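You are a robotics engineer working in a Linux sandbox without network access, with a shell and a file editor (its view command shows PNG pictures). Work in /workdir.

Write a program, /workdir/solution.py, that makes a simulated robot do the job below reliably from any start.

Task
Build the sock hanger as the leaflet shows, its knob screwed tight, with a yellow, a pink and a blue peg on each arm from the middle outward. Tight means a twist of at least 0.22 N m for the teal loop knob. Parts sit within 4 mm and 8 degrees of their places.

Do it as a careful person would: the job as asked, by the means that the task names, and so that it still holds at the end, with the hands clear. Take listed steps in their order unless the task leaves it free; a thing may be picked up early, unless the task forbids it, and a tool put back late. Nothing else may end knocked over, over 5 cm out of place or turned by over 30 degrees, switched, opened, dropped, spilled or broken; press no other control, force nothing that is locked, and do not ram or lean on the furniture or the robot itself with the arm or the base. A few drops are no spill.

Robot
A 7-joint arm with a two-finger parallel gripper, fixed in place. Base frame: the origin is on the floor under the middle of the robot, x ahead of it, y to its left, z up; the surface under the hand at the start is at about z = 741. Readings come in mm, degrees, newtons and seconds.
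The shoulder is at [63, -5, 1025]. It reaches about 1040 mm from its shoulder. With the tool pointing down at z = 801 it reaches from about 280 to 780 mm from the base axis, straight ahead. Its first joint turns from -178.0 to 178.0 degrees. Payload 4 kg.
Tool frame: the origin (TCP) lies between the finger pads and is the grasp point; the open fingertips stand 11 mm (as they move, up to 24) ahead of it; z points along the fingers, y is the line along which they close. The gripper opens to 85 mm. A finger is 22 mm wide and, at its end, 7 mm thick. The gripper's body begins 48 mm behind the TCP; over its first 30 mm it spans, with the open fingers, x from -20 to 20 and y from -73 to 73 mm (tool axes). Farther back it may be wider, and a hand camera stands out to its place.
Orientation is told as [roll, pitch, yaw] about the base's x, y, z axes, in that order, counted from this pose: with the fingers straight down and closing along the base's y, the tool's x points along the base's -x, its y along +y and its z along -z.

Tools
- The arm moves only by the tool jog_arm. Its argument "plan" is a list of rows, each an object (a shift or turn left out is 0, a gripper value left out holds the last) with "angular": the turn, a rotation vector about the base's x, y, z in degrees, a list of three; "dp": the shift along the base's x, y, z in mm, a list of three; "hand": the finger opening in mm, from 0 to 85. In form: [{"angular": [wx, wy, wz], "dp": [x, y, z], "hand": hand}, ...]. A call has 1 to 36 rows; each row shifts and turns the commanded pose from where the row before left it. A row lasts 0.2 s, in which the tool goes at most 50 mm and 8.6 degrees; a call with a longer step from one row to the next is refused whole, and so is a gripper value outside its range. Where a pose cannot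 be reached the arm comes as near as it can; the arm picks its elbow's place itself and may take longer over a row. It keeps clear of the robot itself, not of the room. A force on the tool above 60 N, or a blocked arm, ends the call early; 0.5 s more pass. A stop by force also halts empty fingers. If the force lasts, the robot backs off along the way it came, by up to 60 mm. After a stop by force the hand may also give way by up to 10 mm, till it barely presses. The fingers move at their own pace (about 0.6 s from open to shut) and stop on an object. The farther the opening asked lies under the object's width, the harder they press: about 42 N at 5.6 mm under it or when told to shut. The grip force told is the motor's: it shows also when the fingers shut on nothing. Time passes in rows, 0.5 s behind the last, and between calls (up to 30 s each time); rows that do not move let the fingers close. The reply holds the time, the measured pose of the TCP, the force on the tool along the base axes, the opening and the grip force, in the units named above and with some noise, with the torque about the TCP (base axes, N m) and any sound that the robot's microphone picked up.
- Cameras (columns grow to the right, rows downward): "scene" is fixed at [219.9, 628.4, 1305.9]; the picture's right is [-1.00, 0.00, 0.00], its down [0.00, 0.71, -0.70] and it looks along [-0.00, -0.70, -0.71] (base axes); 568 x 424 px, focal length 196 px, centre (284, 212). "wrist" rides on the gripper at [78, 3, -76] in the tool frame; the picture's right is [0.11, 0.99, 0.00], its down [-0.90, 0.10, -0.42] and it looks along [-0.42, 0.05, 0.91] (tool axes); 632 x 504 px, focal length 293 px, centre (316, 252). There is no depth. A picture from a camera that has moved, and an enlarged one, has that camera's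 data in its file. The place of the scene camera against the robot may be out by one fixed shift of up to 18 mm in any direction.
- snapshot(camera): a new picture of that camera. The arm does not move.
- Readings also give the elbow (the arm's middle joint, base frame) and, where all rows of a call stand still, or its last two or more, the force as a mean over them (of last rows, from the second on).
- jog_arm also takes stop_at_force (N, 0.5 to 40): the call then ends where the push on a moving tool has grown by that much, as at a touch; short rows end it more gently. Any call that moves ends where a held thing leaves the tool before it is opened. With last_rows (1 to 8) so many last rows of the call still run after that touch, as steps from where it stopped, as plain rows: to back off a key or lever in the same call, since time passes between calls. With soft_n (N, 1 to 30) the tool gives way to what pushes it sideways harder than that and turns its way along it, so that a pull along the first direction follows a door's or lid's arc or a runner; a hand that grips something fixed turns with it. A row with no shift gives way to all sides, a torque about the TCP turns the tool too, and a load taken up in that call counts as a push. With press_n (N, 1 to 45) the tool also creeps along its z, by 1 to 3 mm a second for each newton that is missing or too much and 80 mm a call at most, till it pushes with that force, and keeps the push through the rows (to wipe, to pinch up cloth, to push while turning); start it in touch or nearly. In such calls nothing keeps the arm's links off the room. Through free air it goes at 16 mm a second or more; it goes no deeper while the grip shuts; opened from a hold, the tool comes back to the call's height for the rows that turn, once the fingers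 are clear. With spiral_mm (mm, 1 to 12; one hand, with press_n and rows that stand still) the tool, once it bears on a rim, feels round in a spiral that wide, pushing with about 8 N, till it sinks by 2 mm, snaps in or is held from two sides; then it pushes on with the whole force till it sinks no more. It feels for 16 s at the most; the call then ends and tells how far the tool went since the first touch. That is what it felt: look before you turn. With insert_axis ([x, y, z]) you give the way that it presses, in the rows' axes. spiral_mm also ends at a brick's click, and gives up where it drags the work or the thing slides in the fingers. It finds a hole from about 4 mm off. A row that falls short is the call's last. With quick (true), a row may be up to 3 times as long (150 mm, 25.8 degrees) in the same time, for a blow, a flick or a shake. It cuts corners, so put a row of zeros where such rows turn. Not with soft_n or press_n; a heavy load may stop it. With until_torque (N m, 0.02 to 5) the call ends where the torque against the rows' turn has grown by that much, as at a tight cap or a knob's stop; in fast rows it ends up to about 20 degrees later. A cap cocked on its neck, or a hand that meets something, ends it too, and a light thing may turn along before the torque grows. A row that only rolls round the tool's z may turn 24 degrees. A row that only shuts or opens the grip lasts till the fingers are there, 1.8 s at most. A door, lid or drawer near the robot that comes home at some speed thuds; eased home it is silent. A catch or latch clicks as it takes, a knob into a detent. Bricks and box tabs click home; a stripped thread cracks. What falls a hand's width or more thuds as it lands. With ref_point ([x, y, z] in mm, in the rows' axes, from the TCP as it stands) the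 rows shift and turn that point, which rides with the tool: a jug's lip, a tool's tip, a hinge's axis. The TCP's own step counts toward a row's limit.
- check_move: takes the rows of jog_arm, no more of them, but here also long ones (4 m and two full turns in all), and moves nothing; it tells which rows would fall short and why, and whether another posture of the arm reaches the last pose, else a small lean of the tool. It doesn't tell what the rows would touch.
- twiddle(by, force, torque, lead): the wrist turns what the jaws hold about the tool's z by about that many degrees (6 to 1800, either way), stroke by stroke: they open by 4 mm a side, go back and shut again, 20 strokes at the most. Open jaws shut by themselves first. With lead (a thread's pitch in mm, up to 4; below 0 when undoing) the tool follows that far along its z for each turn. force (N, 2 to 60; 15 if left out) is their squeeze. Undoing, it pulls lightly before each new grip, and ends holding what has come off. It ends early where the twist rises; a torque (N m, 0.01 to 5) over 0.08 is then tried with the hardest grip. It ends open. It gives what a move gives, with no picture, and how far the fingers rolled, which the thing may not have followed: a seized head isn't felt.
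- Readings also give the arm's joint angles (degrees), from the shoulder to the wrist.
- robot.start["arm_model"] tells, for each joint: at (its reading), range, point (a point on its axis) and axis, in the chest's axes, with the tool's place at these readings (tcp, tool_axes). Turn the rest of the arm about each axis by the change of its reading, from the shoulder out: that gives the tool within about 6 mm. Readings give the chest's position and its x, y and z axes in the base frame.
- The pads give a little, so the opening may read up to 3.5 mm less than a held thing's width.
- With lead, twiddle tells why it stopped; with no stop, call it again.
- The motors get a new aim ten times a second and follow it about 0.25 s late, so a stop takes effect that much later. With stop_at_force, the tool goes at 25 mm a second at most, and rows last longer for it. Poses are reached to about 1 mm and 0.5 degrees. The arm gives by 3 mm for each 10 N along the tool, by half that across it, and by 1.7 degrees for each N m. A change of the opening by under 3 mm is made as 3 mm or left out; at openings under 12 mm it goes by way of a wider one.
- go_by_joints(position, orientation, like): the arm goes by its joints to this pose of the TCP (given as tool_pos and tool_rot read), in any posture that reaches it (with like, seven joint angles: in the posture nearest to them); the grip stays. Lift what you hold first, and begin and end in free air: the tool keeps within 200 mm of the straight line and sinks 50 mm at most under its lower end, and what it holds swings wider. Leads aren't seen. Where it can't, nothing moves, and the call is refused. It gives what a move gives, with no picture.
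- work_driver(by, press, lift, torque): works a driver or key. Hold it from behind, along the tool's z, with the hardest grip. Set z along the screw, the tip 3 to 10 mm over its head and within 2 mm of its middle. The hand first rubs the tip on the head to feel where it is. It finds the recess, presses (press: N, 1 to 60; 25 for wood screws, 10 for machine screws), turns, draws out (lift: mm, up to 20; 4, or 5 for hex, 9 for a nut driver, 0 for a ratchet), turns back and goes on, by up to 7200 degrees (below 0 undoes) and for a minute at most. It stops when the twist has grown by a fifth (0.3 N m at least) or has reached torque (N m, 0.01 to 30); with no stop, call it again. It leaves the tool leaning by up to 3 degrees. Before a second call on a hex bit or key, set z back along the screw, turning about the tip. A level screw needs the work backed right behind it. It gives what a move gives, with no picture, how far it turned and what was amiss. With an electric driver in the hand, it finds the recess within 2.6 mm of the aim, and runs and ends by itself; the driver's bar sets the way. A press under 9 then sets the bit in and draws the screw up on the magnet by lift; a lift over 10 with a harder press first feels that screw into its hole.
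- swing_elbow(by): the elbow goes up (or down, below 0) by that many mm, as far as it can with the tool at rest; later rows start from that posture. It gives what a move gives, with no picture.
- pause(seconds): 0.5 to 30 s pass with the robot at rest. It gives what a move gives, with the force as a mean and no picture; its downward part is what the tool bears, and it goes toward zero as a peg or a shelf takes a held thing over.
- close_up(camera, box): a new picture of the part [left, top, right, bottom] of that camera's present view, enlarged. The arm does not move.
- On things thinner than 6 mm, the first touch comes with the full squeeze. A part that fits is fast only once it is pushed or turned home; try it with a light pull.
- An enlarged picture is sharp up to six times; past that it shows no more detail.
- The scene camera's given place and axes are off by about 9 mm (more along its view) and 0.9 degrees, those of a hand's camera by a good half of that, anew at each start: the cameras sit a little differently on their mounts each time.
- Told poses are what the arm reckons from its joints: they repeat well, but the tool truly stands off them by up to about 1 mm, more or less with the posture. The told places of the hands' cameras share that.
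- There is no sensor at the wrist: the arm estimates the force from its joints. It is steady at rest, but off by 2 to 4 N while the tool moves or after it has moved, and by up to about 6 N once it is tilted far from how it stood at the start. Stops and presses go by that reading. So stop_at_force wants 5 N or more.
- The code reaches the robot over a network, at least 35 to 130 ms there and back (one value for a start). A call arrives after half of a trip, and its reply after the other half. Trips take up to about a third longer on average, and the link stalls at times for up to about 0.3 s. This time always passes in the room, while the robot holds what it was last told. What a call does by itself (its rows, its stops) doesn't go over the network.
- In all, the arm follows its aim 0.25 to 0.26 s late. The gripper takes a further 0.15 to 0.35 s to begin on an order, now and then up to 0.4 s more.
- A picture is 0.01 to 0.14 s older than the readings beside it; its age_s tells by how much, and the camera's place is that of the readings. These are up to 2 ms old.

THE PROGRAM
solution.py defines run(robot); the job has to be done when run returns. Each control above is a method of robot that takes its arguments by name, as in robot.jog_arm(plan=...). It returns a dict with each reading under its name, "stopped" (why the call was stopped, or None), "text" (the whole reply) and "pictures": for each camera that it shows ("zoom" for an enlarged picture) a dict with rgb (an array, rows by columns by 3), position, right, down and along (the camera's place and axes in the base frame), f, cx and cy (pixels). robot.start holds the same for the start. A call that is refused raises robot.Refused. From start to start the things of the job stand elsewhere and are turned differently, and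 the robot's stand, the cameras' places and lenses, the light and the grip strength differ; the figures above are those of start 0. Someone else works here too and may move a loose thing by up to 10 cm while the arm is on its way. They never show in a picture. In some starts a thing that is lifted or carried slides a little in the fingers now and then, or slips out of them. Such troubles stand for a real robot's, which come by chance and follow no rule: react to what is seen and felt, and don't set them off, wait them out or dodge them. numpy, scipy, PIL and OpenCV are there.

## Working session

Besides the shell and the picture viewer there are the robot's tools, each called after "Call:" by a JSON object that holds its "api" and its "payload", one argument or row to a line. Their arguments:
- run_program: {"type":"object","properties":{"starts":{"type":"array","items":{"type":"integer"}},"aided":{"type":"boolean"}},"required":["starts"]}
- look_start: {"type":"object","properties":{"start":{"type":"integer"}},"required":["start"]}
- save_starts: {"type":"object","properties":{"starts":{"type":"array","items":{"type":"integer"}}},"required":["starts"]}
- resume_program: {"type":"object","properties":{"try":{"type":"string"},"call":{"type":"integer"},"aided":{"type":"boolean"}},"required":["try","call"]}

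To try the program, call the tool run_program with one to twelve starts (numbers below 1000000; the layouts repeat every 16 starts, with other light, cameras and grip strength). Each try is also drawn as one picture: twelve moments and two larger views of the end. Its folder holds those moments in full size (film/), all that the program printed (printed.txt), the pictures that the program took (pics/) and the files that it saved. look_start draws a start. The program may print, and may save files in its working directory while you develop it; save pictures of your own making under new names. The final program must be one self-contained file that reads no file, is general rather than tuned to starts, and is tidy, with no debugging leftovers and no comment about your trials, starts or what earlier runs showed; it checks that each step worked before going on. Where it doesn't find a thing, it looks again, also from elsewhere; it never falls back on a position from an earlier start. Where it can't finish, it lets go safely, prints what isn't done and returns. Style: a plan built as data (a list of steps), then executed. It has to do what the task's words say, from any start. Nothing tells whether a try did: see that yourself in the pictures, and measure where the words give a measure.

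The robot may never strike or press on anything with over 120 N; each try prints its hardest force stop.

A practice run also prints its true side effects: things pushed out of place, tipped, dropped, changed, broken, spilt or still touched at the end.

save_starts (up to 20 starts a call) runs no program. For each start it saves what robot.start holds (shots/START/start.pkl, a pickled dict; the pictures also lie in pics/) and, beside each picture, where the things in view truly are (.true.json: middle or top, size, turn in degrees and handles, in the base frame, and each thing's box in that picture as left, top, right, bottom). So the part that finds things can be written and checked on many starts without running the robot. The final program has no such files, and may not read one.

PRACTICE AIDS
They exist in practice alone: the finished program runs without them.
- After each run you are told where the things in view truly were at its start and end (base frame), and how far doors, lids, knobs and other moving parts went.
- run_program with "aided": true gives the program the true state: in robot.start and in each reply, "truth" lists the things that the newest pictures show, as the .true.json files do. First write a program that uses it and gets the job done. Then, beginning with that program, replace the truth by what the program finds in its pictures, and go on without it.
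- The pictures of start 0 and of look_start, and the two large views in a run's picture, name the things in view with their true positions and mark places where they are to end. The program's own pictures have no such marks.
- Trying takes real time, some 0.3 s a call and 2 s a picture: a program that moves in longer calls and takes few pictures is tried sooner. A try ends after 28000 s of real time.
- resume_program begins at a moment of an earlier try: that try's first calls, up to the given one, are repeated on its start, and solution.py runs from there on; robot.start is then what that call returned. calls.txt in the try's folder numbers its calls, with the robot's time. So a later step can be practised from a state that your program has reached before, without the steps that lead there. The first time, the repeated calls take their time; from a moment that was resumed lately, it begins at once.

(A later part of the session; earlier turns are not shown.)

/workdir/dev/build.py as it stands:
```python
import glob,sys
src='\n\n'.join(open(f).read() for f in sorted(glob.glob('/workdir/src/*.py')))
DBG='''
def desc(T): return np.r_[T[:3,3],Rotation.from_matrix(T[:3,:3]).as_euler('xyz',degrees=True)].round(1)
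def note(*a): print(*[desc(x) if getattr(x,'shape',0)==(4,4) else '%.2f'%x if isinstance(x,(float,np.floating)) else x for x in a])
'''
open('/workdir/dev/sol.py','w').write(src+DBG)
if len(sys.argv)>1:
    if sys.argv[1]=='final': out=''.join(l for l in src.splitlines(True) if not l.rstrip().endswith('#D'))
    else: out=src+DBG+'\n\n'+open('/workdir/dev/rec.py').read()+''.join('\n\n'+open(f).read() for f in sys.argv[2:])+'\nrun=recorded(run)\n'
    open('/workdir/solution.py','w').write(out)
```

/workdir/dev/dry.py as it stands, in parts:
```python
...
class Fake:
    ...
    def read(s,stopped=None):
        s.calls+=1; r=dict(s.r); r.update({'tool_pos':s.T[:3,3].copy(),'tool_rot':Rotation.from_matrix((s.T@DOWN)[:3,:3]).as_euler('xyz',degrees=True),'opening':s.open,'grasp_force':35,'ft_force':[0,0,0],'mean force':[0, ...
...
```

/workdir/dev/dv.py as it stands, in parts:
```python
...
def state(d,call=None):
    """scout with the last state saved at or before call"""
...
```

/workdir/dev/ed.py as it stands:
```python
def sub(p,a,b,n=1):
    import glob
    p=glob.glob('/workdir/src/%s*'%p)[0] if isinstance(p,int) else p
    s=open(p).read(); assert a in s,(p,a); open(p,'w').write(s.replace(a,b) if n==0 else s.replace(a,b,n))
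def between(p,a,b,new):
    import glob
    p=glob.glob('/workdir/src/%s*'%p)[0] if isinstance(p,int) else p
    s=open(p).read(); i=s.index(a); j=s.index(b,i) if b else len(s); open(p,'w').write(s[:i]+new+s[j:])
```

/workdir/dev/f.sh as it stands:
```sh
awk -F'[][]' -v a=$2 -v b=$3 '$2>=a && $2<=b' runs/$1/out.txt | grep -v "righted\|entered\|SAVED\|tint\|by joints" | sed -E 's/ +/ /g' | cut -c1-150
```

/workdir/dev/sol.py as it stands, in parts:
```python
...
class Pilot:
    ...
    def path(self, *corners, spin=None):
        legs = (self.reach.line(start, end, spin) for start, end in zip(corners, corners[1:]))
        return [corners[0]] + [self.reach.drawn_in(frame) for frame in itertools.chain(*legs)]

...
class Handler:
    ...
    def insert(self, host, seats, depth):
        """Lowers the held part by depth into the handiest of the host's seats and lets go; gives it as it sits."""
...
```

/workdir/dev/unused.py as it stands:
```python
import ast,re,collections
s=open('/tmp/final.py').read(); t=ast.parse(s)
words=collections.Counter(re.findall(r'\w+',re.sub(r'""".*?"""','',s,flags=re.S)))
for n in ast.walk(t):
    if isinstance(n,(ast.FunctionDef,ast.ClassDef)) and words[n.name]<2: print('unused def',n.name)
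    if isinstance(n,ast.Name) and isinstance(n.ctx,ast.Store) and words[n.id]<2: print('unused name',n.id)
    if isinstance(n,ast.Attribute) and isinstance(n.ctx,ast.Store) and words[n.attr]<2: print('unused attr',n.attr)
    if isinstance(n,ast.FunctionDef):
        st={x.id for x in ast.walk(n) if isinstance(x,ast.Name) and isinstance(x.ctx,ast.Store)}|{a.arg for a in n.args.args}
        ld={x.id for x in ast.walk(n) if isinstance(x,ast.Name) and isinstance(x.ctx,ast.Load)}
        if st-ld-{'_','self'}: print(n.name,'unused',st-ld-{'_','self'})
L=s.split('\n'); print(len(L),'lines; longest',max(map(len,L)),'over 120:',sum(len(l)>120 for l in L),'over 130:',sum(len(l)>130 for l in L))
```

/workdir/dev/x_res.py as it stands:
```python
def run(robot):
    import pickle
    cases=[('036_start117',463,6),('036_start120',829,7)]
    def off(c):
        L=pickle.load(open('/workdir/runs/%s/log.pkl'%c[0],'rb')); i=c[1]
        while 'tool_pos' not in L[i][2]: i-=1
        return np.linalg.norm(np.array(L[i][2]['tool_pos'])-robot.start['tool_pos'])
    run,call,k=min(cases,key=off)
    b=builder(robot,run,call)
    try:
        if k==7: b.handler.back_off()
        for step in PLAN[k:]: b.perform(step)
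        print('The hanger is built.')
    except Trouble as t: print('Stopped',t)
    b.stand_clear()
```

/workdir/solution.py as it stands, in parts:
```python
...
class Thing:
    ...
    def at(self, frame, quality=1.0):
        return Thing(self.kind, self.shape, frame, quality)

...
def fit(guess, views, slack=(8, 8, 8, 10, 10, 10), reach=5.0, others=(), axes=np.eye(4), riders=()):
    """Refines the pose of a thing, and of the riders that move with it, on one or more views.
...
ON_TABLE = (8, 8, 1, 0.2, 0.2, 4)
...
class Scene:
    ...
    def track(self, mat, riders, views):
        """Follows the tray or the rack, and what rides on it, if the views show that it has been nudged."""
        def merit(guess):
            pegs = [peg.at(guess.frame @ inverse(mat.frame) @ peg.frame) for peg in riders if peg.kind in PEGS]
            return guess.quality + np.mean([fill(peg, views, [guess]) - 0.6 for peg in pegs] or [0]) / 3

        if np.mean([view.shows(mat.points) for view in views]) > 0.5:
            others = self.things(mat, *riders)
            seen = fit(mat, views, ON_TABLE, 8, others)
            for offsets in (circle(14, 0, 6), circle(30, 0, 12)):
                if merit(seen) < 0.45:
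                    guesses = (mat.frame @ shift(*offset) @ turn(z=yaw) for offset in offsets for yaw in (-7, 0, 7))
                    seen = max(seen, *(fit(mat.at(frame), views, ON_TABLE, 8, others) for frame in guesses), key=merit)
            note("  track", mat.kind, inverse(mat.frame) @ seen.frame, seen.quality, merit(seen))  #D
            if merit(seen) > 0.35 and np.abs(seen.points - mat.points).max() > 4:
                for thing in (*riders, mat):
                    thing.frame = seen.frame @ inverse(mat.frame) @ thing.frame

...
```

Call:
{"api": "resume_program", "payload": {
  "try": "036_start117",
  "call": 463
}}

```text
start 117: the program ran to its end; ended at 1016 s after 2 calls; force stops 0; side effects: none; picture: runs/037_start117/film.png
truly, at the start (base frame, mm): sock hanger stand middle [584.0, 210.0, 845.0], turned 109.0 degrees; teal hanger arm middle [508.0, 648.0, 761.0], turned 105.0 degrees; teal hanger arm middle [523.0, 540.0, 780.0], turned -18.0 degrees; teal hanger arm middle [523.0, 485.0, 780.0], turned -6.0 degrees; teal hanger arm middle [488.0, 396.0, 761.0], turned -149.0 degrees; white hub cover middle [675.0, 543.0, 770.0], turned -77.0 degrees; teal loop knob middle [652.0, 435.0, 775.0], turned -126.0 degrees; yellow hanging peg middle [673.0, -145.0, 798.0], turned 85.0 degrees; yellow hanging peg middle [506.0, -177.0, 798.0], turned 92.0 degrees; yellow hanging peg middle [596.0, -90.0, 798.0], turned 75.0 degrees; yellow hanging peg middle [682.0, -50.0, 798.0], turned -86.0 degrees; pink hanging peg middle [515.0, -82.0, 798.0], turned -97.0 degrees; pink hanging peg middle [668.0, -192.0, 798.0], turned 78.0 degrees; pink hanging peg middle [511.0, -130.0, 798.0], turned 75.0 degrees; pink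 hanging peg middle [601.0, -42.0, 798.0], turned 89.0 degrees; blue hanging peg middle [587.0, -185.0, 798.0], turned 79.0 degrees
truly, at the end (base frame, mm): sock hanger stand middle [584.0, 210.0, 845.0], turned 108.0 degrees; teal hanger arm middle [665.0, 170.0, 902.0], turned -27.0 degrees; teal hanger arm middle [626.0, 290.0, 902.0], turned 63.0 degrees; teal hanger arm middle [503.0, 249.0, 902.0], turned 154.0 degrees; teal hanger arm middle [544.0, 130.0, 902.0], turned -117.0 degrees; white hub cover middle [585.0, 210.0, 923.0], turned -23.0 degrees; teal loop knob middle [584.0, 210.0, 950.0], turned -12.0 degrees; yellow hanging peg middle [520.0, -71.0, 768.0], turned 85.0 degrees; yellow hanging peg middle [552.0, 147.0, 901.0], turned 63.0 degrees; yellow hanging peg middle [520.0, 241.0, 901.0], turned 154.0 degrees; yellow hanging peg middle [618.0, 274.0, 901.0], turned 64.0 degrees; pink hanging peg middle [515.0, -82.0, 798.0], turned -97.0 degrees; pink hanging peg middle [511.0, -130.0, 798.0], turned 75.0 degrees; pink hanging peg middle [600.0, -42.0, 798.0], turned 89.0 degrees; blue hanging peg middle [587.0, -185.0, 798.0], turned 79.0 degrees; blue hanging peg middle [677.0, -97.0, 798.0], turned 93.0 degrees
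CRASH
```

```bash
cd /workdir && tail -20 runs/037_start117/out.txt; cat runs/037_start117/printed.txt | tail; cat runs/037_start117/calls.txt | tail -3; sed -n 1,44p dev/rec.py
```

```text
[2] CRASH Traceback (most recent call last):
  File "solution.py", line 2675, in wrapped
    try: run(rec)
         ~~~^^^^^
  File "solution.py", line 2712, in run
    b=builder(robot,run,call)
  File "solution.py", line 2697, in builder
    scout=restore(robot,d,call); b=Builder.__new__(Builder); b.scout=scout; b.arm,b.scene,b.pilot=scout.arm,scout.scene,scout.pilot; b.handler=Handler(scout); b.planner=b.handler.planner; b.clamped='knob' in b.scene.hanger; b.left_sites=[]
  File "solution.py", line 2689, in restore
    arm.fix,arm.balance,s,sc.table,(fx,lo,bu),held=pickle.load(open(d+'/state%d.pkl'%call,'rb')); sc.scale=s; sc.kinds=kinds_of(s)
                                                               ~~~~^^^^^^^^^^^^^^^^^^^^^^^^^^^^
FileNotFoundError: [Errno 2] No such file or directory: '/workdir/runs/036_start117/state463.pkl'

CRASH
463 1014.4 s close_up
464 1015.5 s pause
465 1015.6 s snapshot
def recorded(run):
    import pickle,traceback,time,builtins
    class Rec:
        def __init__(s,robot): s._r=robot; s.start=robot.start; s.Refused=robot.Refused; s.log=[('start',{},s._strip(robot.start))]; s.truth=robot.start.get('truth')
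        def _strip(s,r):
            r=dict(r); r['pictures']={k:{kk:vv for kk,vv in v.items() if kk!='rgb'} for k,v in r.get('pictures',{}).items()}; return r
        def __getattr__(s,name):
            def call(**kw):
                try: r=getattr(s._r,name)(**kw)
                except s.Refused as e:
                    s.log.append((name,kw,{'refused':str(e),'pictures':{}})); raise
                s.log.append((name,kw,s._strip(r)))
                if r.get('truth'): s.truth=r['truth']
                if len(s.log)%50==0: pickle.dump(s.log,open('log.pkl','wb'))
                return r
            return call
    def wrapped(robot):
        rec=Rec(robot); out=open('out.txt','w')
        def pr(*a,**k): builtins.print('[%d]'%(len(rec.log)-1),*a,file=out,flush=True)
        globals()['print']=pr; globals()['REC']=rec
        np.set_printoptions(linewidth=200,suppress=True,precision=2)
        try: run(rec)
        except Exception: pr('CRASH',traceback.format_exc()); builtins.print('CRASH')
        finally: pickle.dump(rec.log,open('log.pkl','wb'))
    return wrapped

def save_state(scout,tag=''):
    import pickle
    arm,scene,pilot=scout.arm,scout.scene,scout.pilot
    pickle.dump((arm.fix,arm.balance,scene.scale,scene.table,[[(k,t.kind,t.frame) for k,t in d] for d in (scene.fixtures.items(),enumerate(scene.loose),scene.hanger.items())],arm.held and (arm.held.kind,arm.held.frame)),open('state%d.pkl'%(len(REC.log)-1),'wb')); note('SAVED',tag); pickle.dump({k:v.shape.tint for k,v in scene.kinds.items()},open('tints.pkl','wb'))
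def restore(robot,d,call):
    import pickle
    d='/workdir/runs/'+d; first=pickle.load(open(d+'/log.pkl','rb'))[0][2]
    r=robot.pause(seconds=.5); robot.start={**first,**r,'arm_model':first['arm_model']}; robot.log[0]=('start',{},robot.start)
    arm=Arm(robot); sc=Scene(); pilot=Pilot(arm,sc); scout=Scout(pilot)
    arm.fix,arm.balance,s,sc.table,(fx,lo,bu),held=pickle.load(open(d+'/state%d.pkl'%call,'rb')); sc.scale=s; sc.kinds=kinds_of(s)
    def mk(k,f): return Thing(k,stand_shape(s) if k=='stand' else foot_shape(s) if k=='foot' else post_shape(s) if k=='post' else leaflet_shape() if k=='leaflet' else sc.kinds[k].shape,f)
    sc.fixtures={n:mk(k,f) for n,k,f in fx}; sc.loose=[mk(k,f) for n,k,f in lo]; sc.hanger={n:mk(k,f) for n,k,f in bu}
    arm.held=held and mk(*held)
    import os
    for k,t in (pickle.load(open(d+'/tints.pkl','rb')) if os.path.exists(d+'/tints.pkl') else {}).items(): sc.kinds[k].shape.tint=t
    return scout
def builder(robot,d,call):
    scout=restore(robot,d,call); b=Builder.__new__(Builder); b.scout=scout; b.arm,b.scene,b.pilot=scout.arm,scout.scene,scout.pilot; b.handler=Handler(scout); b.planner=b.handler.planner; b.clamped='knob' in b.scene.hanger; b.left_sites=[]
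```

```bash
cd /workdir && ls runs/036_start117 | grep state | tr '\n' ' '; ls runs/036_start120 | grep state | tr '\n' ' '; python3 - <<'EOF'
import sys; sys.path.insert(0,'dev')
from ed import *
sub('/workdir/dev/rec.py',"    r=robot.pause(seconds=.5);","    import glob; call=min((int(f.split('state')[-1][:-4]) for f in glob.glob(d+'/state[0-9]*.pkl')),key=lambda n:abs(n-call))\n    r=robot.pause(seconds=.5);")
EOF
python3 dev/build.py dev dev/x_res.py
```

```text
state108.pkl state136.pkl state162.pkl state190.pkl state217.pkl state244.pkl state275.pkl state317.pkl state350.pkl state388.pkl state422.pkl state455.pkl state473.pkl state491.pkl state509.pkl state51.pkl state530.pkl state548.pkl state556.pkl state592.pkl state622.pkl state655.pkl state684.pkl state719.pkl state755.pkl state79.pkl state791.pkl state824.pkl state885.pkl state923.pkl state957.pkl state100.pkl state1001.pkl state1114.pkl state1148.pkl state1274.pkl state129.pkl state1391.pkl state1432.pkl state1542.pkl state1657.pkl state175.pkl state1781.pkl state1965.pkl state201.pkl state2126.pkl state229.pkl state256.pkl state283.pkl state351.pkl state384.pkl state42.pkl state424.pkl state454.pkl state484.pkl state513.pkl state547.pkl state613.pkl state645.pkl state688.pkl state71.pkl state722.pkl state757.pkl state787.pkl state818.pkl state829.pkl state870.pkl 
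```

Call:
{"api": "resume_program", "payload": {
  "try": "036_start117",
  "call": 463
}}

```text
start 117: the program ran to its end; ended at 1836 s after 494 calls; force stops 0; side effects: none; picture: runs/038_start117/film.png
truly, at the start (base frame, mm): sock hanger stand middle [584.0, 210.0, 845.0], turned 109.0 degrees; teal hanger arm middle [508.0, 648.0, 761.0], turned 105.0 degrees; teal hanger arm middle [523.0, 540.0, 780.0], turned -18.0 degrees; teal hanger arm middle [523.0, 485.0, 780.0], turned -6.0 degrees; teal hanger arm middle [488.0, 396.0, 761.0], turned -149.0 degrees; white hub cover middle [675.0, 543.0, 770.0], turned -77.0 degrees; teal loop knob middle [652.0, 435.0, 775.0], turned -126.0 degrees; yellow hanging peg middle [673.0, -145.0, 798.0], turned 85.0 degrees; yellow hanging peg middle [506.0, -177.0, 798.0], turned 92.0 degrees; yellow hanging peg middle [596.0, -90.0, 798.0], turned 75.0 degrees; yellow hanging peg middle [682.0, -50.0, 798.0], turned -86.0 degrees; pink hanging peg middle [515.0, -82.0, 798.0], turned -97.0 degrees; pink hanging peg middle [668.0, -192.0, 798.0], turned 78.0 degrees; pink hanging peg middle [511.0, -130.0, 798.0], turned 75.0 degrees; pink hanging peg middle [601.0, -42.0, 798.0], turned 89.0 degrees; blue hanging peg middle [587.0, -185.0, 798.0], turned 79.0 degrees
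truly, at the end (base frame, mm): sock hanger stand middle [585.0, 210.0, 845.0], turned 109.0 degrees; teal hanger arm middle [665.0, 171.0, 902.0], turned -26.0 degrees; teal hanger arm middle [625.0, 291.0, 902.0], turned 63.0 degrees; teal hanger arm middle [504.0, 250.0, 902.0], turned 154.0 degrees; teal hanger arm middle [544.0, 130.0, 902.0], turned -117.0 degrees; white hub cover middle [585.0, 210.0, 923.0], turned -22.0 degrees; teal loop knob middle [585.0, 210.0, 950.0], turned -11.0 degrees; yellow hanging peg middle [649.0, 178.0, 902.0], turned 154.0 degrees; yellow hanging peg middle [552.0, 147.0, 901.0], turned 63.0 degrees; yellow hanging peg middle [520.0, 241.0, 901.0], turned 153.0 degrees; yellow hanging peg middle [618.0, 274.0, 901.0], turned 64.0 degrees; pink hanging peg middle [684.0, 162.0, 901.0], turned 154.0 degrees; pink hanging peg middle [486.0, 258.0, 901.0], turned 153.0 degrees; pink hanging peg middle [635.0, 308.0, 901.0], turned -116.0 degrees; pink hanging peg middle [535.0, 112.0, 901.0], turned 64.0 degrees; blue hanging peg middle [718.0, 146.0, 901.0], turned -26.0 degrees
```

```bash
cd /workdir && sh dev/f.sh 038_start117 0 3000 | grep "take\|Trying\|Stopped\|built\|set down" | cut -c1-140
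```

```text
[2] take pink peg [516.4 -82.4 815.5 0.1 0.1 -95.4] grip [ 0. 0. 26.5 180. 0. 90. ] 11.45 0.00 10
[15] set down [682.3 -49.9 815.8 0.1 0.1 -95.4]
[43] Trying again to hang a yellow peg in each inner slot, as the yellow peg is out of the hand's reach.
[57] take blue peg [520.9 -34.7 815.6 0.1 0.1 -95.4] grip [ 0. 0. 26.5 180. 0. 90. ] 11.45 0.00 10
[70] set down [ 673.3 -145.4 815.6 0.1 0.1 -95.4]
[99] Trying again to hang a yellow peg in each inner slot, as the yellow peg is out of the hand's reach.
[109] take yellow peg [538.6 -72.9 771. 82. -0.2 85.9] grip [ -0.1 13.1 14.2 -174.8 -76. -95.3] 11.74 19.99 10
[124] set down [ 496.8 343.4 760.9 82. 0. -126.4]
[139] take yellow peg [ 499. 342.3 760.4 82.1 -0.8 -125.9] grip [ 0. 15.5 26. 180. 35. 90. ] 11.45 2.60 7
[171] take pink peg [ 668.8 -193.2 815.6 0.1 0.1 -95.4] grip [ 0. 0. 26.5 180. 0. 90. ] 11.45 0.00 10
[202] take pink peg [601.6 -42.3 815.7 0.1 0.1 -95.4] grip [ 0. 0. 26.5 180. 0. 90. ] 11.45 0.00 10
[235] take pink peg [ 511.9 -130.2 815.5 0.1 0.1 -95.4] grip [ 0. 0. 26.5 180. 0. 90. ] 11.45 0.00 10
[240] Trying again to hang a pink peg in each middle slot, as the pink peg does not lie as expected.
[254] take pink peg [684.9 -45.7 815.8 -0. 0.1 -98. ] grip [ 0. 0. 26.5 180. 0. 90. ] 11.45 0.00 10
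[287] take pink peg [ 510.9 -118. 815.6 -0. 0.1 -98. ] grip [ 0. 2.7 28.3 180. 12. 90. ] 11.45 0.07 10
[321] take blue peg [678.2 -93.2 815.7 -0. 0.1 -98. ] grip [ 0. 0. 26.5 180. 0. 90. ] 11.45 0.00 10
[355] take blue peg [ 591.2 -129.3 815.6 -0. 0.1 -98. ] grip [ 0. 0. 26.5 180. 0. 90. ] 11.45 0.00 10
[388] take blue peg [ 584.5 -176.8 815.5 -0. 0.1 -98. ] grip [ 0. 2.7 28.3 180. 12. 90. ] 11.45 0.07 10
[422] take blue peg [ 671.5 -140.7 815.6 -0. 0.1 -98. ] grip [ -0. -2.7 28.3 180. -12. 90. ] 11.45 0.07 10
[492] The hanger is built.
```

Call:
{"api": "resume_program", "payload": {
  "try": "036_start120",
  "call": 829
}}

```text
start 120: the program ran to its end; ended at 2467 s after 451 calls; force stops 0; side effects: none; picture: runs/039_start120/film.png
truly, at the start (base frame, mm): sock hanger stand middle [514.0, 283.0, 849.0], turned -147.0 degrees; teal hanger arm middle [522.0, 666.0, 779.0], turned -8.0 degrees; teal hanger arm middle [532.0, 609.0, 781.0], turned 4.0 degrees; teal hanger arm middle [513.0, 553.0, 781.0], turned -8.0 degrees; teal hanger arm middle [511.0, 498.0, 781.0], turned -18.0 degrees; white hub cover middle [674.0, 608.0, 771.0], turned -95.0 degrees; teal loop knob middle [667.0, 511.0, 782.0], turned -80.0 degrees; yellow hanging peg middle [561.0, -86.0, 800.0], turned 97.0 degrees; yellow hanging peg middle [390.0, -130.0, 800.0], turned 83.0 degrees; yellow hanging peg middle [478.0, -34.0, 800.0], turned -94.0 degrees; yellow hanging peg middle [564.0, 13.0, 800.0], turned -98.0 degrees; pink hanging peg middle [393.0, -31.0, 800.0], turned 97.0 degrees; pink hanging peg middle [559.0, -136.0, 800.0], turned -97.0 degrees; pink hanging peg middle [391.0, -80.0, 800.0], turned 94.0 degrees; pink hanging peg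 middle [479.0, 16.0, 800.0], turned 88.0 degrees; blue hanging peg middle [474.0, -133.0, 800.0], turned 98.0 degrees
truly, at the end (base frame, mm): sock hanger stand middle [514.0, 283.0, 849.0], turned -148.0 degrees; teal hanger arm middle [606.0, 262.0, 908.0], turned -12.0 degrees; teal hanger arm middle [536.0, 374.0, 908.0], turned 76.0 degrees; teal hanger arm middle [493.0, 192.0, 908.0], turned -103.0 degrees; teal hanger arm middle [423.0, 304.0, 908.0], turned 167.0 degrees; white hub cover middle [514.0, 284.0, 930.0], turned -18.0 degrees; teal loop knob middle [514.0, 283.0, 958.0], turned 134.0 degrees; yellow hanging peg middle [588.0, 266.0, 907.0], turned 168.0 degrees; yellow hanging peg middle [497.0, 211.0, 907.0], turned 77.0 degrees; yellow hanging peg middle [441.0, 300.0, 908.0], turned -14.0 degrees; yellow hanging peg middle [532.0, 356.0, 907.0], turned 77.0 degrees; pink hanging peg middle [488.0, 172.0, 907.0], turned -101.0 degrees; pink hanging peg middle [541.0, 395.0, 908.0], turned 77.0 degrees; pink hanging peg middle [402.0, 309.0, 907.0], turned 168.0 degrees; pink hanging peg middle [627.0, 258.0, 907.0], turned -13.0 degrees; blue hanging peg middle [551.0, 434.0, 907.0], turned -103.0 degrees
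solution.py:2234: UserWarning: Gimbal lock detected. Setting third angle to zero since it is not possible to uniquely determine all angles.
  note("set down", move.goal.frame)  #D
solution.py:2062: UserWarning: Gimbal lock detected. Setting third angle to zero since it is not possible to uniquely determine all angles.
  note("take", part.kind, part.frame, "grip", grip.frame, grip.width, grip.cost, self.planner.play(part, grip))  #D
```

```bash
cd /workdir && sh dev/f.sh 039_start120 0 3000 | grep "take\|Trying\|Stopped\|built\|set down\|track rack" | cut -c1-140; python3 dev/build.py final; cp solution.py /tmp/final.py; python3 dev/unused.py; awk 'length>120' solution.py | head; python3 dev/build.py dev
```

```text
[3] take pink peg [ 533.2 -135.1 765.5 -13.5 87.3 -107.6] grip [-14.3 -7.2 -18.8 92.8 1.9 96.6] 64.20 13.36 10
[14] Trying again to hang a pink peg in each middle slot, as the fingers met something on their way to the pink peg.
[24] take pink peg [ 533.2 -135.1 765.5 -13.5 87.3 -107.6] grip [-14.3 -7.2 -18.8 92.8 1.9 96.6] 64.20 13.36 10
[35] Trying again to hang a pink peg in each middle slot, as the fingers met something on their way to the pink peg.
[45] take pink peg [ 533.2 -135.1 765.5 -13.5 87.3 -107.6] grip [-14.3 -7.2 -18.8 92.8 1.9 96.6] 64.20 13.36 10
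[56] Trying again to hang a pink peg in each middle slot, as the fingers met something on their way to the pink peg.
[66] track rack [-29. -5.6 -0.2 -0.1 0. -8.3] 0.49 0.62
[66] take pink peg [ 537.7 -136.8 764.6 61.7 88.6 -40.6] grip [-13.1 0. -18.8 90. -0. 90. ] 65.48 6.00 10
[80] set down [445.2 417. 755.5 -81.6 90. 0. ]
[95] take pink peg [447.7 417.5 756.3 -81.1 82.2 -0.1] grip [-21.4 0. 9.4 180. 78. 180. ] 24.85 4.07 10
[124] take pink peg [ 616.9 154.1 758.5 -119.7 75.9 9.3] grip [-21.4 0. 4.1 0. 78. 0. ] 24.85 4.07 10
[130] Trying again to hang a pink peg in each middle slot, as the pink peg does not lie as expected.
[144] take pink peg [617.2 153.6 756. -79.2 83.8 50.4] grip [-19.6 0. 6.8 180. -90. 0. ] 24.85 4.00 10
[155] set down [ 409.5 -112.6 818.2 0.1 -0.1 79.8]
[182] track rack [ 0.5 -0.3 0.4 0. -0. -0. ] 0.55 0.61
[182] take pink peg [ 409.5 -112.6 818.2 -0.1 0.1 -100.2] grip [ 0. 0. 26.5 180. 0. 90. ] 11.91 0.00 10
[215] take blue peg [ 593.3 -44.3 818.1 -0.1 0.1 -100.2] grip [ 0. 0. 26.5 180. 0. 90. ] 11.91 0.00 10
[248] take blue peg [ 501.4 -78.5 818.2 -0.1 0.1 -100.2] grip [ 0. 0. 26.5 180. 0. 90. ] 11.91 0.00 10
[282] take blue peg [ 492.5 -127.6 818.1 -0.1 0.1 -100.2] grip [ 0. 2.7 28.3 180. 12. 90. ] 11.91 0.07 10
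[324] take blue peg [ 436.1 34.7 818.4 -0.1 0.1 -100.2] grip [ 0. 2.7 28.3 180. 12. 90. ] 11.91 0.07 10
[448] The hanger is built.
unused def run
2616 lines; longest 120 over 120: 0 over 130: 0
```

```bash
cd /workdir && python3 - <<'EOF'
import sys; sys.path.insert(0,'dev')
from ed import *
sub(30,'''                    seen = max(seen, *(fit(mat.at(frame), views, ON_TABLE, 8, others) for frame in guesses), key=merit)
''','''                    other = max((fit(mat.at(frame), views, ON_TABLE, 8, others) for frame in guesses), key=merit)
                    seen = other if merit(other) > merit(seen) + 0.05 else seen
''')
EOF
python3 dev/build.py dev && python3 -c "import ast;ast.parse(open('solution.py').read())" && rm -rf /tmp/src_040 && cp -r src /tmp/src_040; cat dev/sum.sh
```

```text
for d in $(ls -d runs/$1_start* | sort -V); do echo "== $d"; grep -hE "Trying|Stopped|built|CRASH|Error|not clear|Looking" $d/out.txt | sed -E 's/Trying again to [^,]*, as/!/; s/Not done.*//' | tr '\n' ' ' | cut -c1-${2:-520}; echo; done
```

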